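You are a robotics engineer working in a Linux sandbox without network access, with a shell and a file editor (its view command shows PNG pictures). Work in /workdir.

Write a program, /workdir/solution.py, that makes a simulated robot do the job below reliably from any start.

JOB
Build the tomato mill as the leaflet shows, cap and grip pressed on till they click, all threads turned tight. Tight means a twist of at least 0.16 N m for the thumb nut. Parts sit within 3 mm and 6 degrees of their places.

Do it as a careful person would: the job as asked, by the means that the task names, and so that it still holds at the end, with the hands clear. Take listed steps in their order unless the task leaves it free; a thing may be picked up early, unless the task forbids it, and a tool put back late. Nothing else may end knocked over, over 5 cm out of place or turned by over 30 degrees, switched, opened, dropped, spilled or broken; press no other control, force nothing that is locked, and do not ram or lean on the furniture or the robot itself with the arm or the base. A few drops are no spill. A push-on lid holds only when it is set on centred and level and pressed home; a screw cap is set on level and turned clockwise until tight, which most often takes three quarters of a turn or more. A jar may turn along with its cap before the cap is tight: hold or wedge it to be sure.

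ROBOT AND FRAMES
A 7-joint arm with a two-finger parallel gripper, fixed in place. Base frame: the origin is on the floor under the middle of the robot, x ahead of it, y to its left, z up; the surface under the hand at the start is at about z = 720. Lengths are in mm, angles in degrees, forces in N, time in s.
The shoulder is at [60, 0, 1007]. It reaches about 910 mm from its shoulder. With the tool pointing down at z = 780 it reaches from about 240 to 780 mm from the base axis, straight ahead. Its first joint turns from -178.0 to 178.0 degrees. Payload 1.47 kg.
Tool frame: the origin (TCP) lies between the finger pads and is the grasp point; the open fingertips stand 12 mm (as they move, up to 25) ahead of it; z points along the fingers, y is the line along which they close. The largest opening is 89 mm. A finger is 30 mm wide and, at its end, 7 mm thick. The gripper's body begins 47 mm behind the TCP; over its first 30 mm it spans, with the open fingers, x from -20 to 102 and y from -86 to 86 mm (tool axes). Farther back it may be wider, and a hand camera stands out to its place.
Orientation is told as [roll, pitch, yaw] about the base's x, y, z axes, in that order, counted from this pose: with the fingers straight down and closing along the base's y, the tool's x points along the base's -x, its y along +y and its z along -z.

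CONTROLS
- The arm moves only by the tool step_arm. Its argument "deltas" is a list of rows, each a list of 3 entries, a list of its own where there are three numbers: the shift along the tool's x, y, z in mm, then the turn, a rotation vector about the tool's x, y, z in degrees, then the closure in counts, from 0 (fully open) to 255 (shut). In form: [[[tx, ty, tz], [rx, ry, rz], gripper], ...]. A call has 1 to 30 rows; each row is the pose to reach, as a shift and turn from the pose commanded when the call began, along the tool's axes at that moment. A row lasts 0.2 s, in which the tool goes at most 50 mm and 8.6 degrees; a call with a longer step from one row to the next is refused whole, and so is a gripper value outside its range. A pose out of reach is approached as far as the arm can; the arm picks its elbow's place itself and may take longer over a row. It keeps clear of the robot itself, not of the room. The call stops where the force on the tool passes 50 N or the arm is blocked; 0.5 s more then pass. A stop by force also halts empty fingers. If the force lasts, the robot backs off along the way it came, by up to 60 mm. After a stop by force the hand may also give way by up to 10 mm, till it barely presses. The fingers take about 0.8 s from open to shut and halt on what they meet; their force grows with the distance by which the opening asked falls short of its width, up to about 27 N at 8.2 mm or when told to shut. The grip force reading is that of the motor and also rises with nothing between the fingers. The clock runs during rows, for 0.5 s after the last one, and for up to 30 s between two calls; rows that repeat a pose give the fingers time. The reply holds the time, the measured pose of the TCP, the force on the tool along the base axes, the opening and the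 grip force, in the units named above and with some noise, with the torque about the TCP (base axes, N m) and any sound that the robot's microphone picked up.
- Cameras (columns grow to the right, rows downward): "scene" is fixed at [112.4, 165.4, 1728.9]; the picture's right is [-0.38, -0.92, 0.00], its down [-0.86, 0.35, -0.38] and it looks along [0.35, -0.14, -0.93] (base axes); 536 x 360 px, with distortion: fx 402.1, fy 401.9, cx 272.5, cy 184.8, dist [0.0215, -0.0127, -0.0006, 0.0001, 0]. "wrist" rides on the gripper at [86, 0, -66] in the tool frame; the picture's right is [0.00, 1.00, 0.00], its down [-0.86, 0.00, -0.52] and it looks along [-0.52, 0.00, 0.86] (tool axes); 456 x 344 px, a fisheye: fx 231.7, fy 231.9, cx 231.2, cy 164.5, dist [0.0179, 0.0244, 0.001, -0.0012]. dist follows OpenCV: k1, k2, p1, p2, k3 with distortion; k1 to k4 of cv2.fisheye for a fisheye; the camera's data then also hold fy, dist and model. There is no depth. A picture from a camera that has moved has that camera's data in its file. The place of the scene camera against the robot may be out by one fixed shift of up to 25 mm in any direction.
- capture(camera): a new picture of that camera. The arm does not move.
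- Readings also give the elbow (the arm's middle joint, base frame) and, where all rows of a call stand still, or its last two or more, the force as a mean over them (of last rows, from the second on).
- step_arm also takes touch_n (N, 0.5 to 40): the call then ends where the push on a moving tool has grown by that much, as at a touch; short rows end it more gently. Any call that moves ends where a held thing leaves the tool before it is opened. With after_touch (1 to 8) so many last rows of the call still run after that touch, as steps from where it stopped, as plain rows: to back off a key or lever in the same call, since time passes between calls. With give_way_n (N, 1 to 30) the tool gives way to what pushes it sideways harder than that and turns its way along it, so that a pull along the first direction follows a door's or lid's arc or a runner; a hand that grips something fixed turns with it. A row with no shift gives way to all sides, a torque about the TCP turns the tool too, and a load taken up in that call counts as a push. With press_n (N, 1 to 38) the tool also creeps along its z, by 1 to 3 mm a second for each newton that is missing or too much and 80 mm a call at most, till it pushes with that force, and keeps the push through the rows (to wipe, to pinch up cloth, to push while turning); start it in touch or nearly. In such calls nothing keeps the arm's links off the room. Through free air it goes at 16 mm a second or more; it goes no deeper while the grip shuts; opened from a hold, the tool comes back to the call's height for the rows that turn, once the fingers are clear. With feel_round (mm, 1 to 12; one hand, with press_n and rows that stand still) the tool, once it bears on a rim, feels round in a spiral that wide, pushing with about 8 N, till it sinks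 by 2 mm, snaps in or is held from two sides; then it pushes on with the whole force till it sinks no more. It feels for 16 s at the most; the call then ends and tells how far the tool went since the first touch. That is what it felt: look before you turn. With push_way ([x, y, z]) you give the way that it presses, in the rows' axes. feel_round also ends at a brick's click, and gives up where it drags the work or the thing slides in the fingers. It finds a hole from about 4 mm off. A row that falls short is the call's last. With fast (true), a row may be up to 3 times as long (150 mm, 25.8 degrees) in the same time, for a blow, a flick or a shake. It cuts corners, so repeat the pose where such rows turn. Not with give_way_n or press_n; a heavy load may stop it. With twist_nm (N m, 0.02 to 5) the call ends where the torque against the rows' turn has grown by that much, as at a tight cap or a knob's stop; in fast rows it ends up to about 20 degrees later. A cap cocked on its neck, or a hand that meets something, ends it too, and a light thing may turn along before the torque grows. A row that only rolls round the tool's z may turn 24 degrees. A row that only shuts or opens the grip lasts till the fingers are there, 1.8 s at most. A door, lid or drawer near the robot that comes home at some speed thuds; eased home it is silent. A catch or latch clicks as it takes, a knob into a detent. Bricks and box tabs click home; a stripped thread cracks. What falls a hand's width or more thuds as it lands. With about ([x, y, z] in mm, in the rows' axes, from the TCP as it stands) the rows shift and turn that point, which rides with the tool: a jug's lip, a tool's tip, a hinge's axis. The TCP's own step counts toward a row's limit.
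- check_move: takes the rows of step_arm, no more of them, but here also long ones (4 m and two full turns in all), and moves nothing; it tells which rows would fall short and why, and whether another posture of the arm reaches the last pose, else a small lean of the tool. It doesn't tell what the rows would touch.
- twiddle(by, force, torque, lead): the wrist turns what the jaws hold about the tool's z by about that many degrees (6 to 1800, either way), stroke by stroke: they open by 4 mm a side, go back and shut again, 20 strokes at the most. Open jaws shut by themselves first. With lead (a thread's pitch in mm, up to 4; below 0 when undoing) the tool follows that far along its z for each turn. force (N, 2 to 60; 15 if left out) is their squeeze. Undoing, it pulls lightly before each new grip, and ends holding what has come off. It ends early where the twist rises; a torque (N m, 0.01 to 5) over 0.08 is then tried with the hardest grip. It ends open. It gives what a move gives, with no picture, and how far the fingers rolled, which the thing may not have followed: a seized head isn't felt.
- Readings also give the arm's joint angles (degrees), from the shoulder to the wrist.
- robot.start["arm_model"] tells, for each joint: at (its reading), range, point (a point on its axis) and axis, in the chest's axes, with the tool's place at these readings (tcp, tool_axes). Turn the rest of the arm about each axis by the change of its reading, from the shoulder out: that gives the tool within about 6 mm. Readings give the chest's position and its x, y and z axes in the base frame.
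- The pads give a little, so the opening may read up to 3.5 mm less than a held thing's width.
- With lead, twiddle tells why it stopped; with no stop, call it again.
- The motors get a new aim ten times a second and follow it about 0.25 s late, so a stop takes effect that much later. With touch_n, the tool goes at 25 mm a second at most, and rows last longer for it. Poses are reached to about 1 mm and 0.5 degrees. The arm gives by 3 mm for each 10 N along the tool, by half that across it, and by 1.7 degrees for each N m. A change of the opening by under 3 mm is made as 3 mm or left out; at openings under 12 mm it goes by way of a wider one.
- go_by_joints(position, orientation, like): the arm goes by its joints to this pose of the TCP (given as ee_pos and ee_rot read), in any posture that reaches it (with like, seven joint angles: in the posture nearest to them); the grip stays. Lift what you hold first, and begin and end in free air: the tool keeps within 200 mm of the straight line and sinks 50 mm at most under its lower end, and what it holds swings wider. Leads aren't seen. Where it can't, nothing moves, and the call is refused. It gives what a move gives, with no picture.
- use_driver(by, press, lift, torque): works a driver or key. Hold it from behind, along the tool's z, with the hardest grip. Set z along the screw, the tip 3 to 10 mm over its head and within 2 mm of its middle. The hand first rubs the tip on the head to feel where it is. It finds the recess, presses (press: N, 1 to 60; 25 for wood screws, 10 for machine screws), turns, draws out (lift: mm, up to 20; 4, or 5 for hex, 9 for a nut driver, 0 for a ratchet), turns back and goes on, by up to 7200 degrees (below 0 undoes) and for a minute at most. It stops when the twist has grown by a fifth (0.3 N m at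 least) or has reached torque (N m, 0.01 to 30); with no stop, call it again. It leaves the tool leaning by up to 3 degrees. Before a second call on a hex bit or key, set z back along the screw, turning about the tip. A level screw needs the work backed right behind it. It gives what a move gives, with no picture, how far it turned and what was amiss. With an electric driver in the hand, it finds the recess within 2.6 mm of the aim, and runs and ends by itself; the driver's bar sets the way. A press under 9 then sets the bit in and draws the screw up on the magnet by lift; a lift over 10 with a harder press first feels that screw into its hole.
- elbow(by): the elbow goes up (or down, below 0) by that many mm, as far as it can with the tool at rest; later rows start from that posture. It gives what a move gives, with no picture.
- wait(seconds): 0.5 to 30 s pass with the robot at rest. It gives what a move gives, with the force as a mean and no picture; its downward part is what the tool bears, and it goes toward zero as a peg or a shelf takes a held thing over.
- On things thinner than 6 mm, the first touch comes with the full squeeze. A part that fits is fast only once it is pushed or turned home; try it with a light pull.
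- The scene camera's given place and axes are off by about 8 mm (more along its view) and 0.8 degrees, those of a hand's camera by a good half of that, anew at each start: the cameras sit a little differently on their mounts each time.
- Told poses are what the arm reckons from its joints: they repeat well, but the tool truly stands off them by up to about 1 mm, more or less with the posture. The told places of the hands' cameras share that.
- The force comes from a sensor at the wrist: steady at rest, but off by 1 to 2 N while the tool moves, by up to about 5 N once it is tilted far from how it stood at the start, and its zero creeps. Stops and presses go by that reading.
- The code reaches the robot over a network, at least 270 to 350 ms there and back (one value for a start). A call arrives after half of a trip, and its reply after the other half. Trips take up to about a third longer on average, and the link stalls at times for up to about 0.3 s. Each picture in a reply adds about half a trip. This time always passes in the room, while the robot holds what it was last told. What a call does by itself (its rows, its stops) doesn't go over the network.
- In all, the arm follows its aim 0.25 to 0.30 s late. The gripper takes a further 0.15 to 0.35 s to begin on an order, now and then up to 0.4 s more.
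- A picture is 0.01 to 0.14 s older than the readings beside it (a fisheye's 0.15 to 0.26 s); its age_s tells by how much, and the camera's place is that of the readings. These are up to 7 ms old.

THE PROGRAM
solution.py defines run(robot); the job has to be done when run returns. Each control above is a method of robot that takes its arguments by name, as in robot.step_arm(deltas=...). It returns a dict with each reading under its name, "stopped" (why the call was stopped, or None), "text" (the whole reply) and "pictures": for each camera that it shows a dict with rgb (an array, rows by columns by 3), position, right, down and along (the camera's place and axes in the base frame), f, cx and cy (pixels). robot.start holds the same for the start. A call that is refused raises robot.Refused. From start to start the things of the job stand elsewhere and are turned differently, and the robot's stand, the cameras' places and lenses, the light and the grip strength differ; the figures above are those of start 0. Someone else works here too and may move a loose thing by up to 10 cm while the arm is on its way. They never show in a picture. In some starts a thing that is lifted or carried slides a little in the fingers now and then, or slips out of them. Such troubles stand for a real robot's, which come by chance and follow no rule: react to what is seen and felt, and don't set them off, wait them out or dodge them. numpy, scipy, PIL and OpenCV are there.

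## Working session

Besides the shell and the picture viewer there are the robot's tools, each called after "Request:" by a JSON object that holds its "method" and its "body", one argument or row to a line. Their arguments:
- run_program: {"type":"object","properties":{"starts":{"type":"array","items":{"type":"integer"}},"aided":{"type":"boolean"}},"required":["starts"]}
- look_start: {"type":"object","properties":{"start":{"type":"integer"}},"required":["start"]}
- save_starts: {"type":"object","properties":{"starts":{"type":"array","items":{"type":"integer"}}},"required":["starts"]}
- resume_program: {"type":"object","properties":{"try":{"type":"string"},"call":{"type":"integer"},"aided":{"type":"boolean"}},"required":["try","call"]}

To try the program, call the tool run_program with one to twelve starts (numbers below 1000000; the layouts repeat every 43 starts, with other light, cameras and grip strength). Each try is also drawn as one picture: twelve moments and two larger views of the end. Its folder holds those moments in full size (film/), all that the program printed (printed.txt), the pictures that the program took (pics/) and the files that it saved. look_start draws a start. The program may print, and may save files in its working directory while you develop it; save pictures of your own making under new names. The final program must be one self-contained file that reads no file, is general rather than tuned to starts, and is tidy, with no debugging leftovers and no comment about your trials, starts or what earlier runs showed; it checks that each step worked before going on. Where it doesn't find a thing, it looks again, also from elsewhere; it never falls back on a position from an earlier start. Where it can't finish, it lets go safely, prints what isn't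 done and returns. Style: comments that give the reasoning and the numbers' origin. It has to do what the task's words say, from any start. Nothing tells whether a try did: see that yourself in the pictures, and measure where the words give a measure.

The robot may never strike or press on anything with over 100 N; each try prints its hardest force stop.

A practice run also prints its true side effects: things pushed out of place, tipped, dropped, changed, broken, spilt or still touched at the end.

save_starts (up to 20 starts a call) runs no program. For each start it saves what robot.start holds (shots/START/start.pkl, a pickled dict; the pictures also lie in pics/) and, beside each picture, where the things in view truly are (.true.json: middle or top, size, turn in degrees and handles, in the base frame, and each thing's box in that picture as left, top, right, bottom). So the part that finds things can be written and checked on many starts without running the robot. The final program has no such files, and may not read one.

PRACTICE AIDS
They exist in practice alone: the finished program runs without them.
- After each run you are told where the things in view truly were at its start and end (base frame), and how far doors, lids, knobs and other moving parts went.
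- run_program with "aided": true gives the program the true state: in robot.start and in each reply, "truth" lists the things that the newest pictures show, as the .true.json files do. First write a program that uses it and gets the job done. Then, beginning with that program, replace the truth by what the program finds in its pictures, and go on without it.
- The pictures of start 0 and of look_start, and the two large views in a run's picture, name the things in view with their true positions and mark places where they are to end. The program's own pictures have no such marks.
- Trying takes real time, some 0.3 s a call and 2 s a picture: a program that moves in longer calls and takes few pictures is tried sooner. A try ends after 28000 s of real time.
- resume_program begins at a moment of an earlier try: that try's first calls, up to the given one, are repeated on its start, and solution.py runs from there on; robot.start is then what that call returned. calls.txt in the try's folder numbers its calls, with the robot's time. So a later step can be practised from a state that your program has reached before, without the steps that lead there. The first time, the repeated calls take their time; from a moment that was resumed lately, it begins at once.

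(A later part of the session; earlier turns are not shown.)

```bash
cd /workdir/dev; cat src/75_hands.py
```

```text
# ---------------------------------------------------------------- taking and setting down

class Handler(Worker):
    """Takes parts up, keeps an eye on them in the hand, and sets them down."""

    def take(self, thing, views, plan):
        arm, planned = self.arm, self.resting(thing)
        arm.jaws(plan.opening)
        with self.planner.trying(plan.pick):
            self.go(backed(plan.pick, STAND_OFF))
        view = self.look()
        fit([[thing]], views + [view], self.things, (3, 3, 3, 0.01, 0.01, 0.01 if thing.kind in SMALL else 3), (4, 2, 1.5))
        if agreement(thing, [view], self.things) < SURE / 2:
            raise Trouble(f'the {thing.kind} has been moved')
        with self.planner.trying(plan.pick):
            self.grasp(thing, self.resting(thing) @ planned.inverse() @ plan.pick, plan)
        if thing.kind == 'paddle' and planned.tilt < 3:     # it stood on a peg, which is as grey as the board
            self.things.append(Thing('peg', planned))
        self.check(arm.line(arm.aim.shifted(Z * LIFT), 10))

    def grasp(self, thing, pick, plan):
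        arm = self.arm
        if norm(backed(pick, STAND_OFF).p - arm.aim.p) > 10 or twist(pick, arm.aim) > 10:
            arm.jaws(plan.opening)
            self.go(backed(pick, STAND_OFF))
        self.check(arm.line(backed(pick, 30)))
        if not arm.line(pick, 2.5, touch_n=5) and norm(arm.pose.p - pick.p) > 2.5:
            raise Trouble(f'the fingers met something on their way to the {thing.kind}')
        arm.jaws(0)
        if not max(plan.hold.width - 4.5, 1) < arm.width < plan.hold.width + 3:
            arm.jaws(plan.opening)
            raise Trouble(f'the fingers did not close on the {thing.kind}')
        # The pads centre the part between them; a round wall they centre along their width too.
        missed = arm.pose.local(pick.p) * [thing.kind not in ('bowl', 'hopper'), 0, 1]
        self.held, self.in_hand, self.span = thing, plan.hold.tool.inverse().shifted(missed), arm.width
        self.things.remove(thing)

    def check_grip(self):
        if self.held and self.arm.width < max(self.span - 4.5, 1):
            kind, self.held = self.held.kind, None
            raise Trouble(f'the {kind} has slipped out')

    def see_in_hand(self):
        """A picture, which also tells how the part sits between the fingers now.

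        One picture cannot tell nearer from higher. Unless the part has clearly slid, its place
        across the pads is known better from how it was taken, and only its height is put right.
        """
        self.check_grip()
        view = self.look()
        (seen,), view.load = view.load, []
        closing, pinch = view.tool.R[:, 1], view.tool(Z * 15)
        axes = np.array([unit(np.cross(closing, Z)), unit(closing * [1, 1, 0]), Z]).T

        def tried(spread, drop=0, pitch=0):
            one = Thing(seen.kind, seen.pose.turned(turn(closing * pitch), pinch).shifted(-Z * drop))
            fit([[one]], [view], self.things, spread, (8, 6, 4, 3, 2, 1.5), axes, pinch)
            return edge_agreement(one, [view], self.things), one

        sag = 0.02 if seen.kind in SMALL + ('sieve',) else 1.5    # only a large part shows a small lean
        firm = tried((0.05, 2, 3, sag, sag, 0.02))
        slid = max((tried((4, 2, 6, sag, 15, 0.02), drop, pitch) for drop in (0, 7) for pitch in (0, -12, 12, -30, 30)),
                   key=lambda pair: pair[0])
        score, seen = slid if slid[0] > firm[0] + 0.12 else firm
        if score < SURE / 2:
            raise Trouble(f'the {seen.kind} is not to be made out in the hand')
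        self.in_hand, view.load = view.tool.inverse() @ seen.pose, [seen]
        return view

    def let_go(self):
        """Open the fingers and draw them back; the part is then one of the things on the table."""
        arm, thing = self.arm, self.held
        thing.pose, self.held = arm.pose @ self.in_hand, None
        self.things.append(thing)
        arm.jaws(max(self.span + 9, 14))
        self.check(arm.line(backed(arm.aim, 20), 5))
        self.check(arm.line(backed(arm.aim, STAND_OFF - 20)))

    def free_place(self, thing):
        """The best free place on a board for a part: near it, in easy reach and away from the edges."""
        def cost(place):
            free = min(t.distance(place[None] + 15 * Z, 200) for t in self.but(thing, *boards)) - thing.shape.radius
            far = abs(norm((place - self.kinematics.shoulder)[:2]) - 480)
            return 8 * max(45 - free, 0) + max(110 - free, 0) + max(far - 90, 0) + norm(place - thing.middle) / 8

        boards = [t for t in self.things if t.kind == 'board']
        if not boards:
            raise Trouble('no board to put things on')
        return min((board.pose((x, y, 10)) for board in boards for x in range(-75, 76, 25) for y in range(-100, 101, 25)), key=cost)

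    def ways_to_put(self, thing, place):
        """Sets of poses for a part at this place, each with the tilt at which it comes to rest; the most useful first.

        Where the fingers are in the way, it may drop a little or be left to tip: from 25 degrees
        (15 for the two slender parts) it falls upright, from 105 degrees on its side.
        """
        tips = 15 if thing.kind in ('grip', 'bush') else 25
        ways = [(0, 0, 0), (0, 0, 4), (0, tips, 0), (0, tips, 4), (90, 90, 0), (90, 90, 4), (90, 105, 0), (90, 105, 4), (180, 180, 0)]
        for rest, tilt, gap in ways[:9 if thing.kind in SMALL else 6 if thing.kind == 'crank' else 2]:
            leans = [turn((X if thing.kind == 'crank' else Y) * a) for a in {tilt, -tilt % 360}]
            yield rest, [rested(thing.kind, turn(Z * yaw) @ lean, place, BOARD + gap).pose
                         for lean in leans for yaw in range(0, 360, 20)]

    def set_down(self, goal):
        """Set the part in the hand on a board; by touch alone if it is not to be made out."""
        tool = goal @ self.in_hand.inverse()
        with self.planner.trying(tool):
            self.go(tool.shifted(Z * HOVER))
        self.check_grip()
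        with contextlib.suppress(Trouble):
            self.see_in_hand()
        if twist(goal @ self.in_hand.inverse(), tool) > 3:
            raise Trouble(f'the {self.held.kind} has turned in the hand')
        self.arm.line((goal @ self.in_hand.inverse()).shifted(-Z * 1.5), 1.2, touch_n=3)
        self.let_go()

    def put_aside(self):
        """Get rid of the part in the hand, however it sits there: upright if that can be done, at worst as it hangs."""
        place = self.free_place(self.held)
        hanging = [[rested(self.held.kind, turn(Z * yaw) @ DOWN @ self.in_hand.R, place, BOARD + gap).pose
                    for yaw in range(0, 360, 30)] for gap in (0, 5, 12)]
        for goals in [goals for _, goals in self.ways_to_put(self.held, place)] + hanging:
            if goal := self.planner.best(self.in_hand.inverse(), self.span, self.span + 8, goals, HOVER, self.things, 0):
                return self.set_down(goal)
        raise Trouble(f'no place for the {self.held.kind}')

    def rearrange(self, thing, views):
        """Move a part that cannot be taken as needed to a free place, as near upright as can be. Could it be moved?"""
        placed, place = Thing(thing.kind, self.resting(thing)), self.free_place(thing)
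        for tilt, goals in self.ways_to_put(thing, place):
            gain = placed.pose.tilt - tilt
            if gain > 10 or gain > -12 and norm(place - thing.middle) > 40:
                for starts in (alike(thing.kind, placed.pose), roughly(placed)):
                    if plan := self.planner.plan(holds(thing.kind), thing.kind, starts, goals, HOVER, self.but(thing)):
                        self.take(thing, views, plan)
                        self.set_down(plan.goal)
                        return True
        return False


HOVER = 28.0    # a part waits this far above where it first touches, so that the camera sees both
```

```bash
cd /workdir/dev; cat src/80_build.py
```

```text
# ---------------------------------------------------------------- the leaflet's steps

class Step(NamedTuple):
    kind: str
    on: str             # the part that guides it
    height: float       # of its origin over the table; the grip's over the crank's
    entry: float        # this far above its place it first meets its guide
    aside: float = 0    # from the guide's axis
    proud: float = 0    # it stays this far above its place till it is turned or pressed home


STEPS = [Step('bowl', 'stand', 12.5, 5), Step('hopper', 'stand', 67.4, 60), Step('sieve', 'hopper', 71, 12),
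         Step('paddle', 'sieve', 74.5, 20), Step('weight', 'paddle', 108.3, 91),
         Step('sleeve', 'stand', 133, 44, -POST), Step('sleeve', 'stand', 133, 44, POST),
         Step('bar', 'stand', 153, 45), Step('bush', 'paddle', 154.2, 45),
         Step('nut', 'stand', 163, 14, -POST, 8), Step('nut', 'stand', 163, 14, POST, 8),
         Step('crank', 'paddle', 176.5, 23), Step('cap', 'paddle', 190.3, 10, 0, 2), Step('grip', 'crank', 9.2, 24, 60, 3)]
CRANK, CAP, GRIP = STEPS[-3:]
# The guides hold a part to about 1 mm and the pictures show it to about 2; one that is caught on its guide is 8 mm off or more.
SEATED = 3.5
CLICKS = 'snap', 'click'


class Builder(Handler):
    """Puts the parts in their places."""

    astray = False      # the mill was not seen where it was thought to be

    def built(self, kind):
        return next(thing for thing in self.mill if thing.kind == kind)

    def goals(self, step):
        """The poses in which the part may end. The leaflet has the paddle's gap, and so the crank, under the bar."""
        guide = self.built(step.on).pose
        period = {'paddle': 180, 'hopper': 180, 'bar': 180, 'crank': 360}.get(step.kind, 15)
        if step.kind == 'grip':     # the crank droops on its square, and its pin with it
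            place = guide @ Pose((step.aside, 0, step.height))
        else:
            place = upright([*guide(X * step.aside)[:2], self.stand.pose.p[2] + step.height],
                            (guide if step.kind == 'crank' else self.stand.pose).yaw)
        return [place @ upright((0, 0, 0), a) for a in range(0, 360, period)]

    def goal_near(self, step, pose):
        return min(self.goals(step), key=lambda goal: twist(goal, pose))

    def fit_holds(self, kind):
        """A nut is turned about the tool's axis. Else a leaning hand is less exact: only the weight needs it, to pass the shaft."""
        lean = {'nut': 0, 'weight': 45}.get(kind, 30)
        return [hold for hold in holds(kind) if abs(hold.lean) <= lean and (lean or norm(hold.tool.p[:2]) < 0.1)]

    def fetch(self, step):
        """Get the part into the hand, held so that it can go on the mill; gives the pose that it is to have there."""
        for _ in range(5):
            thing, views = self.find(step.kind)
            placed = Thing(thing.kind, self.resting(thing))
            for starts in [alike(thing.kind, placed.pose)] + [roughly(placed)] * (thing.kind not in SMALL):
                plan = self.planner.plan(self.fit_holds(step.kind), step.kind, starts, self.goals(step),
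                                         step.entry + HOVER, self.but(thing))
                if plan:
                    self.take(thing, views, plan)
                    return plan.goal
            if not self.rearrange(thing, views):
                near = [t for t in self.loose() if t is not thing and t.distance(thing.middle[None]) < 60]
                near.sort(key=lambda t: t.distance(thing.middle[None]))
                if not any((views := self.locate(other)) and self.rearrange(other, views) for other in near):
                    self.planner.failed.clear()
                    self.disown(thing)
                    break
        raise Trouble(f'no way to take the {step.kind}')

    def see_mill(self, views):
        """Bring the mill as a whole onto the pictures. It is taken to be where it was, unless they clearly say otherwise."""
        before, fits = [thing.pose for thing in self.mill], []
        views = [view for view in views if sum(len(view.outline(t, self.things)[0]) for t in self.mill[:3]) > 60]
        if not views:       # the part in the hand hides it
            return
        for spread, reaches in (((0.15, 0.15, 0.08, 0.001, 0.001, 0.1), (3, 2, 1.5)),
                                ((5, 5, 0.08, 0.001, 0.001, 3), (12, 9, 6, 4, 3, 2, 1.5))):
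            fit([self.mill], views, self.things, spread, reaches)
            fits.append((max(agreement(thing, views[-1:], self.things) for thing in self.mill[:3]), [t.pose for t in self.mill]))
            if fits[0][0] > 2 * SURE:
                break
        score, poses = fits[-1] if fits[-1][0] > fits[0][0] + 0.1 else fits[0]
        for thing, pose in zip(self.mill, poses if score > SURE else before):
            thing.pose = pose
        if score <= SURE:
            self.astray = True
            raise Trouble('the mill is not where it was')

    def find_mill(self):
        """Look for the mill from above, within the 10 cm by which someone may have moved it."""
        for arc in ARCS:
            found = identify('stand', self.sweep(*arc), self.but(*self.mill), self.stand.middle, 130)
            for pose in [stand.pose for stand, _ in found[:1]] + [self.stand.pose]:
                pose = min(alike('stand', pose), key=lambda one: twist(one, self.stand.pose))
                move = pose @ self.stand.pose.inverse()
                for thing in self.mill:
                    thing.pose = move @ thing.pose
                views = self.look_at(self.stand, 3)
                fit([self.mill], views, self.things, LEVEL, (14, 10, 7, 5, 3, 2, 1.5))
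                if agreement(self.stand, views, self.things) > SURE:
                    self.astray = False
                    return
        raise Trouble('the mill is not to be found')

    def see_guide(self, step, views):
        """Sieve, paddle and crank have some play in the mill."""
        guide = self.built(step.on)
        if step.on in ('sieve', 'paddle', 'crank'):
            spread = (0.3, 0.3, 0.05, 0.1, 2 if step.on == 'crank' else 0.1, 4)
            fit([[guide]], views, self.things, spread, (5, 3, 2, 1.5), guide.pose.R, guide.pose.p)

    def aim(self, step, goal):
        """Look at part and mill from two sides and wait over the place; gives the part's goal as seen from there."""
        high, views = max(step.entry + HOVER, TABLE + 200 - goal.p[2]), []     # the posts end 177 mm over the table
        aside = [(goal @ self.in_hand.inverse()).turned(turn(Z * a), goal.p).shifted(Z * high) for a in (70, -70, 45, -45, 0)]
        aside = [(ease - k // 2, tool) for k, tool in enumerate(aside) if (ease := self.planner.ease([tool], self.things)) is not None
                 and self.clear(tool, self.kinematics.inverse(tool), 7)]
        for _, tool in sorted(aside, key=lambda pair: -pair[0])[:1]:
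            self.go(tool)
            views.append(self.see_in_hand())
            self.see_mill(views)
        for _ in range(3):
            for goals in ([self.goal_near(step, goal)], self.goals(step)):
                goal = self.planner.best(self.in_hand.inverse(), self.span, self.span + 6, goals, step.entry, self.things, TOUCHING)
                if goal:
                    break
            if goal is None or step.kind == 'nut' and (self.in_hand.tilt < 177 or norm(self.in_hand.p[:2]) > 2):
                break
            tool = goal @ self.in_hand.inverse()
            self.go(tool.shifted(goal.axis * (step.entry + HOVER)))
            views = views[:1] + [self.see_in_hand()]
            self.see_mill(views)
            self.see_guide(step, views)
            goal = self.goal_near(step, goal)
            seen = goal @ self.in_hand.inverse()
            if norm(seen.p - tool.p) < 3 and twist(seen, tool) < 2.5:
                return goal
        raise Trouble(f'the {step.kind} sits badly in the hand')

    def lower(self, step, goal):
        """Let the part down over its guide; True if it gets as far as it can go without force."""
        arm, seat, up = self.arm, goal @ self.in_hand.inverse(), goal.axis
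        self.check(arm.line(seat.shifted(up * (step.entry + 5))))
        heights = [np.inf] * 2
        while True:
            arm.sink(seat, up)
            self.check_grip()
            heights.append((arm.pose.p - seat.p) @ up)
            if heights[-1] < step.proud + np.clip((step.entry - step.proud) / 3, 2.4, 6):   # well past where it can catch
                return True
            if heights[-1] > heights[-3] - 4:       # two goes at it have brought nothing
                break
            arm.press(8, 2, up, feel_round=3)
        self.check(arm.line(arm.aim.shifted(up * (step.entry + HOVER - heights[-1])), 2.5, touch_n=12))
        return False

    def tap(self, step, goal):
        """Like `lower`, for the grip. A push of 8 N on the crank's pin would lever the cap off, and feeling round would
        drag the crank along. So the grip is tried lightly, at places that spiral out like a sunflower's seeds to 3 mm.
        """
        arm, up = self.arm, goal.axis
        for k in range(15):
            seat = (goal @ self.in_hand.inverse()).shifted(goal.R @ turn(Z * 137.5 * k) @ X * 0.8 * np.sqrt(k))
            self.check(arm.line(seat.shifted(up * (step.entry + 4)), 10))
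            if arm.line(seat.shifted(up * (step.entry - 8)), 0.7, touch_n=2.5, give_way_n=1.5):
                arm.line(arm.aim.shifted(-up * (step.entry - 10)), 0.8, touch_n=2.5, give_way_n=1.5)
                return True     # once let go, it slides down the rest of the pin
            self.check_grip()
            self.check(arm.line(arm.aim.shifted(up * (step.entry + 4 - (arm.aim.p - seat.p) @ up))))
        return False

    def insert(self, step, goal):
        """Put the part in the hand on the mill and let go of it; True if it needs nothing more."""
        for _ in range(3):
            goal = self.aim(step, goal)
            if (self.tap if step is GRIP else self.lower)(step, goal):
                home = self.screw() if step.kind == 'nut' else not step.proud
                self.let_go()
                return home
        raise Trouble(f'the {step.kind} does not go on')

    def screw(self):
        """Some 6.5 turns of the 1.25 mm thread, up to half as much again as the twist that counts as tight."""
        with contextlib.suppress(self.robot.Refused):
            for _ in range(6):
                if not self.arm.read(self.robot.twiddle(by=1440, force=15, torque=0.24, lead=1.25)):
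                    return 'torque asked' in self.arm.stopped
        return False

    def tighten(self, nut):
        """Take hold again of a nut that is on its post; True if it gets tight."""
        self.regrip(nut, self.fit_holds('nut'))
        tight = self.screw()
        self.let_go()
        return tight

    def regrip(self, thing, choice, swing=0):
        """Take hold of a part on the mill, so that the hand can go this far round the mill's axis with it."""
        others, hub = self.but(thing), self.built('paddle').pose.p
        for hold in choice:
            places = [pose for pose in alike(thing.kind, thing.pose) if self.planner.ease(
                [(pose @ hold.tool).turned(turn(Z * a), hub) for a in (0, swing / 2, swing)], others) is not None]
            if place := self.planner.best(hold.tool, hold.width, hold.width + 15, places, 0, others, 0):
                return self.grasp(thing, place @ hold.tool, Plan(hold, place @ hold.tool, hold.width + 15, place))
        raise Trouble(f'no way to take the {thing.kind} again')

    def press(self, thing):
        """Push cap or grip with the shut fingertips, harder and harder; True if it clicks."""
        arm, up, others = self.arm, thing.pose.axis, self.but(thing)
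        hold = Pose(Z * (2 * thing.shape.middle[2] + tip_reach(0)), DOWN)
        place = self.planner.best(hold, 0, 0, alike(thing.kind, thing.pose), 0, others, 0)
        if not place:
            raise Trouble(f'no way to press the {thing.kind}')
        top = place @ hold
        arm.jaws(0)
        self.go(top.shifted(up * 15))
        arm.line(top.shifted(-up * 4), 1.2, touch_n=2)
        for force in (10, 14, 18, 24, 30):
            arm.press(force, 8, up)
            if clicked := arm.hears(*CLICKS):
                break
        arm.press(1.5, 10, up)      # to ease off: the arm has given by a good 10 mm
        self.check(arm.line(top.shifted(up * 30), 5))
        return clicked

    def swing(self, grip, angle):
        """Take the grip and turn the crank by it. Once let go, the crank falls back by its 2.5 degrees of play on the square."""
        arm, hub, play = self.arm, self.built('paddle').pose.p, np.copysign(2.5, angle)
        self.regrip(grip, self.fit_holds('grip'), angle + play)
        start = arm.aim
        arm.step([start.turned(turn(Z * a), hub) for a in np.linspace(0, angle + play, 30)], touch_n=10)
        self.check_grip()
        gone = turn_of(arm.pose.R @ start.R.T)[2] - play
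        self.let_go()
        for thing in (self.built('paddle'), self.built('crank')):
            thing.pose = thing.pose.turned(turn(Z * gone), hub)
        grip.pose = self.goal_near(GRIP, grip.pose)

    def pinch(self, grip):
        """Squeeze grip and crank together between the fingers; True if it clicks.

        A push from above would tip the crank, which then levers the cap off. To leave room for
        a finger under it, the crank is swung off the bar.
        """
        arm, crank, options = self.arm, self.built('crank'), []
        level, others = upright(self.goals(CRANK)[0].p, crank.pose.yaw), self.but(crank, grip)
        for angle, way, side in itertools.product((0, 45, -45, 65, -65, 90, -90), range(75, 286, 15), (90, -90)):
            # Crank and grip are 48 mm high together; the fingertips go 9 mm past their middle.
            tool = level @ backed(Pose((60, 0, 24.5), turn(Z * way) @ turn(Y * 90) @ turn(Z * side)), tip_reach(48) - 9)
            way_in = [backed(tool, d).turned(turn(Z * angle), level.p) for d in (0, 20, STAND_OFF)]
            if min(room(pose, 64, others) for pose in way_in) > 3 and (ease := self.planner.ease(way_in, others)) is not None:
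                options.append((ease - abs(angle) / 100, angle, crank.pose.inverse() @ tool))
        if not options:
            return False
        _, angle, hold = max(options, key=lambda option: option[0])
        if angle:
            self.swing(grip, angle)
        tool = crank.pose @ hold
        arm.jaws(64)
        self.go(backed(tool, STAND_OFF))
        self.check(arm.line(tool, 2.5, touch_n=4))
        arm.jaws(0)
        arm.wait(1)
        arm.jaws(64)
        self.check(arm.line(backed(tool, STAND_OFF), 5))
        self.rise(1020)
        return arm.hears(*CLICKS)

    def mend_cap(self):
        """Press the cap again if it was heard to pop off. It may have snapped back by itself: then it does not click."""
        if 'pop' in self.arm.sounds:
            self.arm.hears(*CLICKS)
            self.press(self.built('cap'))
            self.arm.hears('pop')

    def fasten(self, thing):
        """Turn or press home a part that is on its guide; True if that was felt or heard."""
        if thing.kind == 'nut':
            return self.tighten(thing)
        if thing.kind == 'grip':
            self.mend_cap()
        return thing.kind == 'grip' and self.pinch(thing) or self.press(thing)

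    def inspect(self, step, thing):
        """How high over its place is the part? None if it is not on its guide: then it is loose again, or lost."""
        thing.pose = self.goal_near(step, thing.pose)
        self.things = self.but(thing) + [thing]     # even one that slipped out may have dropped onto its guide
        self.arm.jaws(WIDEST)
        views = self.look_at(thing)
        self.see_mill(views)
        if step.kind == 'grip':
            self.see_guide(step, views)
        goal, fits = self.goal_near(step, thing.pose), []
        spread = (2, 2, 2, 0.02, 3 if step.kind == 'crank' else 0.02, 0.02 if step.kind in SMALL else 4)
        for height in np.arange(0, step.proud + 1, 4):
            thing.pose = goal @ Pose(Z * height)
            fit([[thing]], views, self.things, spread, (6, 4, 3, 2, 1.5), goal.R, goal.p)
            fits.append((agreement(thing, views, self.things), thing.pose))
        score, thing.pose = max(fits, key=lambda pair: pair[0])
        off = goal.local(thing.pose.p)
        if score > SURE and norm(off[:2]) < SEATED and -SEATED < off[2] < step.proud + SEATED:
            return off[2]
        best, score = settle(thing, views, self.things, 3)
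        thing.pose = best.pose
        if score < SURE:
            self.things.remove(thing)
        return None

    def do(self, step):
        """One step of the leaflet, tried till the pictures show it done."""
        thing, goes, home, trouble = None, 0, False, None
        self.planner.failed.clear()
        self.mirages.clear()
        self.arm.sounds = ''
        for _ in range(14):
            try:
                if self.held and (goes != 1 or self.astray):    # a hold is worth a second go, not a third
                    thing = None
                    self.put_aside()
                if self.astray:
                    self.find_mill()
                if thing is None:
                    goes = 0
                    goal, thing = self.fetch(step), self.held
                if self.held:
                    goes, home = goes + 1, not step.proud
                    home = self.insert(step, self.goal_near(step, goal))
                height = self.inspect(step, thing)
                if height is None:
                    thing, trouble = None, f'the {step.kind} does not stay in its place'
                elif home and height < SEATED:
                    return self.mill.append(thing)
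                else:
                    trouble = f'the {step.kind} does not go home'
                    home = self.fasten(thing)
            except (Trouble, self.robot.Refused) as error:
                trouble = error
                self.withdraw()
        raise Trouble(trouble)

    def finish(self):
        """Leave the crank along the bar, as the leaflet shows it, and the cap fast."""
        crank, grip, trouble = self.built('crank'), self.built('grip'), 'the crank does not stay along the bar'
        for _ in range(6):
            try:
                self.mend_cap()
                if abs(off := wrap(crank.pose.yaw - self.stand.pose.yaw, 180)) < 2.5:
                    return
                self.swing(grip, -off)
                if self.inspect(GRIP, grip) is None:
                    raise Trouble('the grip is not in its place')
            except (Trouble, self.robot.Refused) as error:
                trouble = error
                if self.held:
                    self.let_go()
                self.withdraw()
        raise Trouble(trouble)

    def leave(self):
        """Set down what is still in the hand, if need be right where it is, and take the hand up and away from the mill."""
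        with contextlib.suppress(Trouble, self.robot.Refused):
            self.withdraw()
            if self.held:
                self.put_aside()
        with contextlib.suppress(Trouble, self.robot.Refused):
            if self.held:
                self.arm.line(self.arm.aim.shifted(Z * (TABLE - self.arm.aim.p[2])), 2.5, touch_n=3)
                self.let_go()
            self.rise(1040, touch_n=10)


def run(robot):
    builder = Builder(robot)
    try:
        builder.survey()
        for step in STEPS:
            builder.do(step)
        builder.finish()
        print('The mill is built.')
    except (Trouble, robot.Refused) as trouble:
        left = [step.kind for step in STEPS[max(len(builder.mill) - 1, 0):]]
        print(f'Not finished: {trouble}. Still to be fitted: {", ".join(left) or "nothing"}.')
    builder.leave()
```

```bash
cd /workdir/dev; cat mk.py dbg.py hooks.py ed.py s1.py common.py dry.py m1.py
```

```text
"""mk.py [final | RUNDIR MARK 'code']"""
import glob,sys,pickle,base64,zlib
src=''.join(open(f).read() for f in sorted(glob.glob('/workdir/dev/src/*.py')))
if sys.argv[1:]!=['final']:
    R=A=''
    if len(sys.argv)>2:
        d=pickle.load(open('/workdir/runs/%s/dump.pkl'%sys.argv[1],'rb')); m=sys.argv[2]
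        s=d['shots'][int(m[1:])]['after'] if m[0]=='p' else d['marks'][int(m)]
        R=base64.b64encode(zlib.compress(pickle.dumps(dict(start=d['start'],state=s,marks=[k for k in d['marks'] or [] if k['n']<=s['n']])))).decode(); A=sys.argv[3]; print('resume at call',s['n'])
    src+='\nRESUME=%r\nAFTER=%r\nHOOKS=%r\n'%(R,A,open('/workdir/dev/hooks.py').read())+open('/workdir/dev/dbg.py').read()
open('/workdir/solution.py','w').write(src); compile(src,'s','exec')


# ======================= development harness =======================
import pickle, time, traceback, base64, zlib
LOG=open('log.txt','w'); SHOTS=[]; ST={'n':0,'b':None,'depth':0,'t':0}
NAMES={'mill stand':'stand','catch bowl':'bowl','red hopper':'hopper','sieve disc':'sieve','mill paddle':'paddle','press weight':'weight','orange sleeve':'sleeve','bridge bar':'bar','flanged bush':'bush','mill crank':'crank','thumb nut':'nut','red cap':'cap','wooden grip':'grip'}
np.set_printoptions(suppress=True,linewidth=200)
def log(*a): print(*a,file=LOG,flush=True)
def fm(v,n=1): return '['+' '.join('%.*f'%(n,x) for x in v)+']'
def state():
    b=ST['b']; return dict(things=[(t.kind,t.pose.p.copy(),t.pose.R.copy()) for t in b.things],mill=[b.things.index(t) for t in b.mill if t in b.things],held=b.held.kind if b.held else None,span=getattr(b,'span',0),
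        in_hand=(b.in_hand.p,b.in_hand.R) if b.held else None,mount=(b.camera.mount.p,b.camera.mount.R),white=b.camera.white,counts=b.arm.counts,n=ST['n'])
class Spy:
    def __init__(s,r): s.r=r; s.start=r.start; s.Refused=r.Refused
    def __getattr__(s,name):
        def call(**kw):
            if SHOTS and 'after' not in SHOTS[-1]: SHOTS[-1]['after']=state()
            try: o=getattr(s.r,name)(**kw)
            except s.r.Refused as e: log('  REFUSED',name,e); raise
            ST['n']+=1; b=ST['b']
            if name=='capture':
                SHOTS.append(dict(rgb=o['pictures'][kw['camera']]['rgb'],p=b.arm.pose.p,R=b.arm.pose.R,w=b.arm.width,truth=o.get('truth'),before=state(),n=ST['n'])); log('  #%d picture %d'%(ST['n'],len(SHOTS)-1),*[l for l in o['text'].split('\n') if 'heard' in l]); return o
            ST['t']=o['time_s']; opt={k:v for k,v in kw.items() if k not in('deltas','position','orientation','like','push_way')}
            txt=[l for l in o['text'].split('\n') if not l.startswith(('joints allow','stopped','mean force','time_s','ee_','wrist_force','ft_torque','grip_width','gripper_force','joint angles','elbow','chest','truth'))]
            log('  #%d %.0fs %s%s'%(ST['n'],o['time_s'],name[:4],len(kw['deltas']) if 'deltas' in kw else ''),opt or '','p',fm(o['ee_pos']),'F',fm(o['wrist_force']),'T',fm(o['ft_torque'],2),'w',o['grip_width'],'q',fm(o['joint angles'],0),'STOP '+str(o['stopped']).replace('the force on the tool changed by as much as was asked; the commanded pose now lies on the row\'s line, as far along as the tool got','touch') if o['stopped'] else '',' | '.join(txt)[:300])
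            return o
        return call
def wrapm(cls,name,after):
    f=getattr(cls,name)
    def g(self,*a,**k):
        t0=time.process_time(); r=f(self,*a,**k); s=after(self,r,*a,**k)
        if s: log(name,s,'(%.1fs)'%(time.process_time()-t0))
        return r
    setattr(cls,name,g)
def tr(th):
    T=[t for s in SHOTS[-2:] for t in s['truth'] or [] if NAMES.get(t['name'])==th.kind]
    if not T: return ''
    t=min(T[::-1],key=lambda t:norm(t['centre']-th.middle)); return ' err %s true tilt %d yaw %d'%(fm(th.middle-t['centre']),t['tilt'],t['yaw'])
def sh(th): return '%s %s tilt %.1f yaw %.1f'%(th.kind,fm(th.middle),th.pose.tilt,th.pose.yaw)+tr(th)
def dump():
    b=ST['b']; c=b.camera
    pickle.dump(dict(shots=SHOTS,lens=dict(f=c.focal[0],fy=c.focal[1],cx=c.centre[0],cy=c.centre[1],dist=c.dist),marks=ST.get('marks'),start={k:v for k,v in b.robot.start.items()}),open('dump.pkl','wb'))
exec(HOOKS)
_Builder=Builder
class Builder(_Builder):
    def __init__(s,robot): ST['b']=s; _Builder.__init__(s,robot)
_run=run
def run(robot):
    try:
        if RESUME:
            R=pickle.loads(zlib.decompress(base64.b64decode(RESUME))); spy=Spy(robot); now=robot.start; spy.start=R['start']; b=Builder(spy); s=R['state']; ST['n']=s['n']
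            b.things=[Thing(k,Pose(p,M)) for k,p,M in s['things']]; b.mill=[b.things[i] for i in s['mill']]; b.stand=b.mill[0]; b.camera.mount=Pose(*s['mount']); b.camera.white=s['white']; b.arm.counts=s['counts']
            if s['held'] is not None: b.in_hand=Pose(*s['in_hand']); b.held=Thing(s['held'],Pose(now['ee_pos'])); b.span=s['span']
            ST['marks']=R.get('marks',[]); b.arm.wait(0.5); exec(AFTER,dict(globals(),b=b))
        else: _run(Spy(robot))
    except Exception: log(traceback.format_exc()); print(traceback.format_exc()[-400:])
    finally: dump()
_ti=Trouble.__init__
def _tn(s,*a): _ti(s,*a); log('TROUBLE',*a)
Trouble.__init__=_tn
def _ts(s,r,*a,**k):
    return '\n'.join('   '+sh(t) for t in s.things if t not in s.mill or t.kind=='stand')
wrapm(Worker,'take_stock',_ts)
wrapm(Worker,'locate',lambda s,r,t,*a,**k:sh(t)+(' sc '+fm([agreement(t,[v],s.things) for v in r],2) if r else ' NOT THERE'))
wrapm(Planner,'plan',lambda s,r,*a,**k:'lean %d cost %.1f tool %s open %.0f goal %s tilt %.0f'%(r.hold.lean,r.hold.cost,fm(r.hold.tool.p),r.opening,fm(r.goal.p),r.goal.tilt) if r else 'NONE')
def _ih(s,r,*a,**k):
    old=Pose(*SHOTS[-1]['before']['in_hand']); h=r.load[0]; m=h.shape.middle; v=r.load; r.load=[]; e=edge_agreement(h,[r],s.things); r.load=v
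    return 'd %s rot %s sc %.2f '%(fm(s.in_hand(m)-old(m),2),fm(turn_of(s.in_hand.R@old.R.T)),e)+sh(h)
wrapm(Handler,'see_in_hand',_ih)
def _sm(s,r,v,*a,**k):
    return 'd %s sc %.2f '%(fm(s.stand.pose.p-SHOTS[-1]['before']['things'][0][1],2),max(agreement(t,v[-1:],s.things) for t in s.mill[:3]))+sh(s.stand)
wrapm(Builder,'see_mill',_sm)
wrapm(Builder,'see_guide',lambda s,r,step,v:step.on!='stand' and 'sc %.2f '%agreement(s.built(step.on),v,s.things)+sh(s.built(step.on)))
wrapm(Builder,'lower',lambda s,r,step,goal:'%s %s left %s'%(step.kind,r,fm(s.arm.pose.p-(goal@s.in_hand.inverse()).p)))
_sk=Arm.sink
def _sink(s,h,up): _sk(s,h,up); log('   sunk to %.1f'%((s.pose.p-h.p)@up))
Arm.sink=_sink
def _in(s,r,step,t):
    V=[View(s.camera,c['rgb'],Pose(c['p'],c['R']),c['w']) for c in SHOTS[-2:]]
    return '%s off %s sc %.2f '%(r is not None,fm(t.pose.p-s.goal_near(step,t.pose).p),agreement(t,V,s.things))+sh(t)
wrapm(Builder,'inspect',_in)
wrapm(Builder,'do',lambda s,r,step:ST.setdefault('marks',[]).append(state()) or '=== %s call %d mark %d t %.0f'%(step.kind,ST['n'],len(ST['marks'])-1,ST['t']))
wrapm(Worker,'survey',lambda s,r:ST.setdefault('marks',[]).append(state()) or '=== call %d'%ST['n'])
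wrapm(Builder,'finish',lambda s,r:'=== FINISHED call %d t %.0f '%(ST['n'],ST['t'])+sh(s.built('crank'))+' | '+sh(s.built('paddle'))+' | stand yaw %.1f'%s.stand.pose.yaw)
wrapm(Builder,'screw',lambda s,r:'%s q %s'%(r,fm(s.arm.q,0)))
wrapm(Builder,'pinch',lambda s,r,*a:str(r))
wrapm(Builder,'press',lambda s,r,t:t.kind+' '+str(r))
wrapm(Builder,'swing',lambda s,r,g,a:'%.1f'%a)
wrapm(Builder,'find_mill',lambda s,r:sh(s.stand))
wrapm(Handler,'set_down',lambda s,r,g:'tilt %.0f'%g.tilt)
wrapm(Builder,'tap',lambda s,r,step,goal:'%s %s left %s'%(step.kind,r,fm(s.arm.pose.p-(goal@s.in_hand.inverse()).p)))
def sub(f,a,b):
    import glob
    f=glob.glob('/workdir/dev/src/%s*.py'%f)[0]
    s=open(f).read(); assert s.count(a)==1,(f,a,s.count(a)); open(f,'w').write(s.replace(a,b))
def span(f,a,z,b):
    """replace from a up to (not including) z"""
    import glob
    f=glob.glob('/workdir/dev/src/%s*.py'%f)[0]
    s=open(f).read(); assert s.count(a)==1,(f,a,s.count(a)); i=s.index(a); j=s.index(z,i+1) if z else len(s); open(f,'w').write(s[:i]+b+s[j:])
"""summary of runs: s1.py 021"""
import sys,glob,re,os
for d in sorted(glob.glob('/workdir/runs/%s*'%sys.argv[1]),key=lambda s:(s[:17],int(s.split('start')[1]))):
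    L=open(d+'/log.txt').read().split('\n'); out=[]; n=''
    for l in L:
        m=re.match(r'  #(\d+)',l)
        if m: n=m.group(1)
        if l.startswith(('TROUBLE','Traceback','  REFUSED','set_down','find_mill','swing')) or 'NOT THERE' in l or l.startswith(('lower','tap','press','pinch','screw','inspect')) and 'False' in l: out.append('#%s %s'%(n,l.replace('TROUBLE','T:')[:70].split(' (')[0] if not l.startswith('TROUBLE') else l[8:100]))
        elif 'heard' in l and 'snap' not in l: out.append('#%s %s'%(n,l[l.index('heard'):][:40]))
        elif 'force on the tool passed' in l or 'blocked' in l or 'leant' in l or 'out of reach' in l: out.append('#%s FORCE'%n)
        elif l.startswith('finish'): out.append(re.sub(r'\[[^\]]*\]|tilt [\d.]+|err|  +','',l[11:]))
    out=[o.replace('a move was stopped ','').replace('; the commanded pose is no','').replace('stopped in row ','r').replace('the held thing left the tool','SLIP').replace('REFUSED go_by_joints it found no way there; nothing moved','REF')[:60] for o in out]
    print(os.path.basename(d),'; '.join(out[:40]),'||',open(d+'/printed.txt').read().strip()[-200:])
import glob,pickle,time,sys,os
D=os.path.dirname(os.path.abspath(__file__))
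for f in sorted(glob.glob(D+'/src/*.py')): exec(compile(open(f).read(),f,'exec'))
from viz import sheet
NAMES={'mill stand':'stand','catch bowl':'bowl','red hopper':'hopper','sieve disc':'sieve','mill paddle':'paddle','press weight':'weight','orange sleeve':'sleeve','bridge bar':'bar','flanged bush':'bush','mill crank':'crank','thumb nut':'nut','red cap':'cap','wooden grip':'grip'}
def from_truth(t):
    k=NAMES[t['name']]; P=upright(t['centre'],t['yaw']); return Thing(k,P.shifted(-P.R@SHAPES[k].middle))
SETS=sorted(glob.glob(D+'/../runs/009_*/shots.pkl')+glob.glob(D+'/../runs/010_*/shots.pkl'),key=lambda s:int(s.split('start')[1].split('/')[0]))
def num(s): return int(s.split('start')[1].split('/')[0])
def load(f):
    S=pickle.load(open(f,'rb')); c=S[0]; cam=Camera(c,Pose(c['p'],c['R']))
    V=[View(cam,c['rgb'],Pose(c['p'],c['R']),c['w']) for c in S]
    for v,c in zip(V,S): v.tag=c['tag']; v.truth=c['truth']; v.rgb=c['rgb']
    cam.balance(V[:5]); return cam,V
def overlay(v,things,P,half,n=300,gain=1.1,others=()):
    k=v.pose; P=np.asarray(P,float); al=unit(P-k.p); rt=np.cross(al,Z); rt=unit(rt) if norm(rt)>.15 else unit(np.cross(al,k.R[:,1])); dn=np.cross(al,rt)
    g=np.linspace(-half,half,n); m=v.project(P+g[None,:,None]*rt+g[:,None,None]*dn).astype(np.float32)
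    im=cv2.convertScaleAbs(cv2.remap(v.rgb[...,::-1].copy(),m[...,0],m[...,1],cv2.INTER_CUBIC),alpha=gain)
    for t in things:
        q=t.pose(v.outline(t,list(things)+list(others))[0])-k.p; q=q/(q@al)[:,None]*norm(P-k.p)
        for x,y in zip(q@rt,q@dn): cv2.circle(im,(int(((x/half+1)/2*(n-1))*16),int(((y/half+1)/2*(n-1))*16)),16,(255,0,255),-1,cv2.LINE_AA,4)
    return im
def label(im,s):
    for i,l in enumerate(s.split('\n')): cv2.putText(im,l,(3,13+14*i),0,.45,(0,255,0))
    return im
def cached(n):
    f=[s for s in SETS if num(s)==n][0]; cam,V=load(f); p,R,T=pickle.load(open(D+'/cache_%d.pkl'%n,'rb')); cam.mount=Pose(p,R)
    return cam,V,[Thing(k,Pose(p,R)) for k,p,R in T]
def whole(v,things,s=2,pad=False):
    im=cv2.resize(v.rgb[...,::-1],None,fx=s,fy=s,interpolation=cv2.INTER_CUBIC)
    for t in things:
        for x,y in v.project(t.pose(v.outline(t,things)[0])): cv2.circle(im,(int(((x+.5)*s-.5)*16),int(((y+.5)*s-.5)*16)),int(8*s**.7),(255,0,255),-1,cv2.LINE_AA,4)
    return im
def measure(items):
    """items: (thing, views, others); prints the mean size of each feature"""
    rows=[]
    for th,views,O in items:
        for v in views:
            o=v.outline(th,O)
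            if len(o[0]): W,off,w,G=v.match(th,o,3); rows.append((o[0],o[1],G@th.pose.R,off,w))
    P,T,G,off,w=[np.concatenate(a) for a in zip(*rows)]; sh=th.shape; out=[]
    for s in sh.solids+sh.holes:
        if isinstance(s,Lathe):
            q=P-s.origin; r=np.hypot(q[:,0],q[:,1]); rad=unit(q*[1,1,0]); cur=[]
            for r0,z0 in s.outline:
                if r0: cur.append((f'({r0:g},{z0:g})',(abs(r-r0)<.01)&(abs(q[:,2]-z0)<.01),[rad,Z+0*rad],(r0,z0)))
            for (r0,z0),(r1,z1) in s.sides:
                if abs(z1-z0)>2.5: cur.append((f'side{r0:g},{z0:g}-{z1:g}',(abs(T[:,2])>.1)&(abs(r-r0-(r1-r0)*(q[:,2]-z0)/(z1-z0))<.01)&((q[:,2]-z0)*(q[:,2]-z1)<0),[rad],((r0+r1)/2,)))
            for nm,m,dirs,base in cur:
                if (w[m]>.3).sum()<8: continue
                J=np.stack([(G*d).sum(1)[m] for d in dirs],1); x=np.zeros(len(dirs))
                for it in range(10): ww=w[m]/(1+((off[m]-J@x)/1.)**2)**2; x=np.linalg.solve((J.T*ww)@J+np.eye(len(x))*.1,(J.T*ww)@off[m])
                out.append(f'{nm}>{",".join(f"{a:.1f}" for a in x+base)}'+(f'@{s.origin[0]:g}' if s.origin[0] else '')+f'[{ww.sum():.0f}/{m.sum()}]')
        elif isinstance(s,Box):
            q=P-s.middle; on=abs(abs(q)-s.half)<.01; m=(on.sum(1)>=2)&(abs(q)<s.half+.01).all(1)
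            if m.sum()<8: continue
            J=np.stack([G[m,k]*(on[m,k]&(q[m,k]*sg>0)) for k in range(3) for sg in (-1,1)],1); x=np.zeros(6)
            for it in range(10): ww=w[m]/(1+((off[m]-J@x)/1.)**2)**2; x=np.linalg.solve((J.T*ww)@J+np.eye(6)*.1,(J.T*ww)@off[m])
            out.append('box'+str((np.array([s.middle[k]+sg*s.half[k] for k in range(3) for sg in (-1,1)])+x).round(1).tolist()))
    print(th.kind,' '.join(out))
def things_of(s): return [Thing(k,Pose(p,R)) for k,p,R in s['things']]
class Run:
    def __init__(r,name):
        r.d=d=pickle.load(open(D+'/../runs/%s/dump.pkl'%name,'rb')); r.S=d['shots']; r.cam=Camera(d['start']['pictures']['wrist'],Pose()); r.kin=Kinematics(d['start'])
        s=r.S[-1]['before']; r.cam.mount=Pose(*s['mount']); r.cam.white=s['white']
    def view(r,i):
        c=r.S[i]; v=View(r.cam,c['rgb'],Pose(c['p'],c['R']),c['w']); v.rgb=c['rgb']; v.truth=c['truth']; return v
    def things(r,i,when='after'): return things_of(r.S[i].get(when) or r.S[i]['before'])
    def held(r,i): return r.S[i]['before']['held']
"""a Builder with a perfect arm and no pictures"""
from common import *
import common
class Stop(Exception): pass
def dry(start,st,q=None,verbose=True):
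    class Fake:
        class Refused(Exception): pass
    Fake.start=start
    b=Builder(Fake); b.things=things_of(st); b.mill=[b.things[k] for k in st['mill']]; b.stand=b.mill[0]; b.camera.mount=Pose(*st['mount']); b.camera.white=st['white']
    a=b.arm; say=print if verbose else (lambda *x:None)
    def line(g,*x,**k):
        for s in np.linspace(0,1,8)[1:]:
            q=b.kinematics.solve(between(a.aim,g,s),a.q)
            if q is None: say('  LINE OUT OF REACH'); break
            a.q=q
        a.aim=a.pose=g; say('  line',g.p.round(),a.q.round()); return True
    def bj(g,q): a.aim=a.pose=g; a.q=q; say('  joints',g.p.round(),q.round()); return True
    def jaws(w): a.width=w
    a.line=line; a.by_joints=bj; a.jaws=jaws; a.wait=lambda s:None
    def take(thing,views,plan):
        a.width=plan.opening; b.go(backed(plan.pick,STAND_OFF)); line(plan.pick); b.held=thing; b.in_hand=plan.hold.tool.inverse(); b.things.remove(thing); a.width=b.span=plan.hold.width
        say('TOOK',thing.kind,plan.hold.lean); line(a.aim.shifted(Z*LIFT))
    b.take=take
    if q is not None: a.q=np.array(q,float); a.aim=a.pose=b.kinematics.forward(a.q)[0]
    return b
def why(b,goal):
    arm,kin=b.arm,b.kinematics; floor=min(arm.aim.p[2],goal.p[2])-50
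    print('from',arm.aim.p.round(),arm.q.round(),'to',goal.p.round(),kin.inverse(goal))
    def bad(tool,q,margin):
        if q is None: return 'reach'
        if b.held:
            pts,gap=(tool@b.in_hand)(b.held.shape.skin(5)),margin+2
            for t in b.things:
                if t.distance(pts,gap)<gap: return 'held-%s %.1f'%(t.kind,t.distance(pts,gap))
        for t in b.things:
            if (r:=room(tool,arm.width,[t]))<margin: return 'hand-%s %.1f'%(t.kind,r)
        for t in b.things:
            if not kin.clear(q,[t]): return 'arm-'+t.kind
    def st(a,c,q,solve):
        for s in np.linspace(0,1,int(max(norm(c.p-a.p)/12,twist(a,c)/6))+2)[1:]:
            tool=between(a,c,s); q=solve(tool,q)
            if r:=bad(tool,q,-1): return r+' at %.2f'%s
    for h in (0,800,840,880,920,960,1000,1040,1080,1120,1200):
        (a,first),(c,last)=b.raised(arm.aim,h,arm.q),b.raised(goal,h)
        if first is None or last is None: print(h,'raised',first is None,last is None); continue
        w=[('floor' if kin.forward(q)[0].p[2]<=floor else bad(kin.forward(q)[0],q,7)) for q in kin.way(first,last)]
        print(h,a.p.round(),c.p.round(),'way',[x for x in w if x][:1],'up',st(arm.aim,a,arm.q,kin.follow),'down',st(c,goal,last,kin.follow))
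def guard(b):
    go=b.go
    def g(goal):
        try: return go(goal)
        except Trouble as e: print('TROUBLE',e); why(b,goal); raise Stop
    b.go=g
from common import *
import json,resource,faulthandler
faulthandler.dump_traceback_later(300,exit=True)
d=pickle.load(open('/workdir/shots/27/start.pkl','rb'))
class Fake: start=d
b=Builder(Fake); m0=b.camera.mount
F=[f for f in sorted(glob.glob('/workdir/runs/027_start27/pics/*wrist.png'))][1:]
def line(g,*a,**k): b.arm.aim=b.arm.pose=g; b.arm.q=b.kinematics.solve(g,b.arm.q); return True
def bj(g,q): b.arm.aim=b.arm.pose=g; b.arm.q=q; return True
def look():
    f=F.pop(0); j=json.load(open(f[:-3]+'json')); P=Pose(j['position'],Rotation.from_matrix(np.array([j[k] for k in ('right','down','along')]).T).as_matrix())
    tool=P@m0.inverse(); print(f[-20:],norm(tool.p-b.arm.pose.p).round(1),resource.getrusage(0).ru_maxrss//1024)
    return View(b.camera,cv2.imread(f)[...,::-1].copy(),tool,88.9)
b.arm.line=line; b.arm.by_joints=bj; b.look=look
_id=identify
def identify(kind,*a,**k):
    t=time.time(); r=_id(kind,*a,**k); print(kind,[(x.middle.round(),round(s,2)) for x,s in r],'%.1fs'%(time.time()-t),resource.getrusage(0).ru_maxrss//1024,flush=True); return r
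import common; common.identify=identify
b.survey()
```

```bash
cd /workdir/runs; ls | tail -60 | tr '\n' ' '; echo; for d in 02[4-8]*; do awk -v d=$d '/^locate/{k=$2} /left the tool/{print d, k, $1, $7,$8,$9,$10}' $d/log.txt; done; cd ../dev; python s1.py 028 | cut -c1-700
```

```text
011_start2 012_start2 013_start2 014_start0 014_start1 014_start2 014_start3 015_start0 015_start1 015_start2 015_start4 016_start0 017_start1 018_start1 019_start1 020_start0 021_start1 021_start22 021_start27 021_start33 021_start36 021_start39 021_start4 021_start5 022_start36 023_start36 024_start13 024_start22 024_start27 024_start33 024_start36 024_start39 024_start4 024_start5 025_start33 026_start33 027_start10 027_start11 027_start12 027_start14 027_start27 027_start36 027_start39 027_start5 027_start6 027_start7 027_start8 027_start9 028_start0 028_start15 028_start16 028_start17 028_start18 028_start19 028_start2 028_start27 028_start3 028_start39 028_start6 028_start8 
024_start13 crank #362 761.2] F [0.8 -0.4
024_start27 bar #235 796.3] F [0.1 -0.3
024_start27 bar TROUBLE in row 5: the
024_start33 weight #138 806.0] F [0.0 -0.5
024_start33 weight TROUBLE in row 5: the
024_start33 bar #251 929.7] F [-7.6 7.4
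024_start33 bar TROUBLE held thing left the
024_start33 bar #286 962.1] F [0.2 0.0
024_start33 bar TROUBLE in row 2: the
024_start33 bar #310 804.4] F [-0.2 0.0
024_start33 bar TROUBLE in row 5: the
024_start33 nut #388 803.5] F [-0.1 0.2
024_start33 nut TROUBLE in row 5: the
026_start33  #559 [638.7 155.4 897.9] F
026_start33  RESULT [390.3 89.9 874.8] A4
027_start11 hopper #55 834.3] F [-0.3 -0.3
027_start11 hopper TROUBLE in row 5: the
027_start11 nut #324 804.2] F [-0.3 -0.6
027_start11 nut TROUBLE in row 5: the
027_start12 bowl #55 973.8] F [0.0 -0.1
027_start12 bowl TROUBLE held thing left the
027_start12 crank #429 803.1] F [0.0 -0.4
027_start12 crank TROUBLE in row 5: the
027_start7 bowl #31 975.1] F [0.6 -0.7
027_start7 bowl TROUBLE held thing left the
027_start9 bar #390 1013.9] F [0.5 0.0
027_start9 bar TROUBLE held thing left the
028_start15 nut #292 797.5] F [0.0 0.5
028_start15 nut TROUBLE in row 5: the
028_start16 hopper #56 958.9] F [1.2 -1.3
028_start16 hopper TROUBLE held thing left the
028_start17 grip #400 976.0] F [1.5 -0.8
028_start17 grip TROUBLE in row 5: the
028_start18 sleeve #188 846.4] F [-3.4 5.2
028_start18 sleeve TROUBLE held thing left the
028_start19 sleeve #195 804.6] F [-0.3 0.5
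028_start19 sleeve TROUBLE in row 5: the
028_start19 sleeve #219 804.5] F [-0.4 0.5
028_start19 sleeve TROUBLE held thing left the
028_start27 paddle #115 1000.5] F [-0.5 0.2
028_start27 paddle TROUBLE in row 4: the
028_start3 sieve #99 806.1] F [0.0 -0.6
028_start3 sieve TROUBLE in row 5: the
028_start0 #197 the sleeve has turned in the hand; #204 set_down tilt 0; #429 set_down tilt 0; #465 swing -45.0; #493 swing 43.6; FINISHED call 498 t 1502 crank   yaw 93.4   true  yaw 94 | p || The mill is built.
028_start2 #401 set_down tilt 0; #437 swing 45.0; #464 swing -44.5; FINISHED call 469 t 1412 crank   yaw -114.2   true  yaw -114 || The mill is built.
028_start3 #81 the fingers met something on their way to the sieve; #99 (r5: SLIP; #122 the fingers met something on their way to the sieve; #133 the fingers met something on their way to the sieve; #495 swing 45.0; #521 swing -41.5; FINISHED call 526 t 1608 crank   yaw -95.4   true  yaw -95 | || The mill is built.
028_start6 #137 the weight has been moved; #325   REF; #331 the nut has turned in the hand; #338 set_down tilt 0; #475 swing -45.0; #503 swing 47.4; FINISHED call 508 t 1536 crank   yaw 89.5   true  yaw 89 | p || The mill is built.
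028_start8 #354 set_down tilt 0; #358 no way to take the crank; #395 locate crank [-99.2 575.2 752.8] tilt 68.0 yaw -40.4 er; #404   REF; #426 locate crank [117.0 453.7 742.0] tilt 91.0 yaw 58.4 err; #447 locate crank [5.4 469.0 748.1] tilt 65.0 yaw -42.1 err ; #447 the crank is not to be found; #463 no way to take the crank; #483 locate crank [-93.0 566.8 746.9] tilt 65.5 yaw 133.9 er; #504 locate crank [8.0 464.8 745.5] tilt 64.3 yaw -44.7 err ; #513   REF; #532 locate crank [129.5 468.2 734.8] tilt 61.2 yaw 46.7 err; #557 locate crank [-9.6 485.8 751.1] tilt 66.4 yaw -42.5 err; #557 the crank is not to be found; #573 no way to take the crank; #594 locate crank [-16.3 743.7 757.2] tilt 80.
028_start15 #244 the bush sits badly in the hand; #247 the bush sits badly in the hand; #254 set_down tilt 0; #292 (r5: SLIP; #319 set_down tilt 0; #497 swing -45.0; #521 swing 44.1; FINISHED call 526 t 1616 crank   yaw 164.7   true  yaw 164 | || The mill is built.
028_start16 #56 (SLIPw the measured one; #62 inspect False off [-7.5 -7.8 2.5] sc 0.00 hopper [363.6 ; #90   REF; #104 the hopper is not to be found; #133   REF; #147 the hopper is not to be found; #176   REF; #190 the hopper is not to be found; #219   REF; #233 the hopper is not to be found; #262   REF; #276 the hopper is not to be found; #305   REF; #319 the hopper is not to be found; #348   REF; #362 the hopper is not to be found; #391   REF; #405 the hopper is not to be found; #434   REF; #448 the hopper is not to be found; #477   REF; #491 the hopper is not to be found; #520   REF; #534 the hopper is not to be found || 
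028_start17 #400 heard: thud, thud; #400 (r5: SLIP; #401 heard: thud; #407 inspect False off [-17.5 1.3 36.3] sc 0.02 grip [452.6 ; #421 locate grip [257.6 367.1 743.0] tilt 43.3 yaw 99.0 err ; #436 locate grip [261.2 469.7 740.8] tilt 43.3 yaw -77.3 err; #445   REF; #459 locate grip [267.5 -120.9 729.4] tilt 91.5 yaw -91.4 er; #477 locate grip [272.0 357.6 743.2] tilt 51.4 yaw 56.2 err ; #477 the grip is not to be found; #493 locate grip [256.6 388.5 728.8] tilt 90.7 yaw 91.5 err ; #508 locate grip [268.6 470.9 730.1] tilt 97.9 yaw -10.7 err; #517   REF; #529 locate grip [271.6 -157.3 738.4] tilt 58.6 yaw 62.3 err; #547 locate grip [270.8 386.5 741.0] tilt 63.9 yaw -74.1 err; #547 the grip 
028_start18 #188 (SLIPw the measured one; #194 inspect False off [-11.3 2.7 6.8] sc 0.00 sleeve [302.3; #426 set_down tilt 0; #474 swing 45.0; #498 swing -44.2; FINISHED call 503 t 1445 crank   yaw -128.8   true  yaw -129 || The mill is built.
028_start19 #195 (r5: SLIP; #219 (SLIPw the measured one; #227 inspect False off [11.9 3.7 0.5] sc 0.00 sleeve [493.3 ; #368 set_down tilt 25; #477 the grip has turned in the hand; #484 set_down tilt 15; #523 swing 45.0; #549 swing -44.7; FINISHED call 554 t 1683 crank   yaw -90.1   true  yaw -89 | || The mill is built.
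028_start27 #115 heard: thud; #115 (r4: SLIP; #121 inspect False off [-3.3 -6.4 -28.0] sc 0.31 paddle [463; #128 the paddle has been moved; #136 the paddle has been moved; #145 the paddle has been moved; #157 the fingers did not close on the paddle; #171 the fingers did not close on the paddle; #186 the fingers did not close on the paddle; #200 the fingers did not close on the paddle; #213 the fingers did not close on the paddle; #227 the fingers did not close on the paddle; #241 the fingers did not close on the paddle; #256 the fingers did not close on the paddle; #271 the fingers did not close on the paddle; #274 the fingers did not close on the paddle || Not finished: the fingers did not 
028_start39 #315 the nut has turned in the hand; #320 the nut has turned in the hand; #327 set_down tilt 105; #350 set_down tilt 0; #373 set_down tilt 0; #396 the nut has turned in the hand; #403 set_down tilt 0; #423 the nut has turned in the hand; #430 set_down tilt 90; #450 set_down tilt 0; #563   REF; #574 set_down tilt 0; #613 swing 45.0; #641 swing -42.8; FINISHED call 646 t 1820 crank   yaw -51.8   true  yaw -51 | || The mill is built.
```

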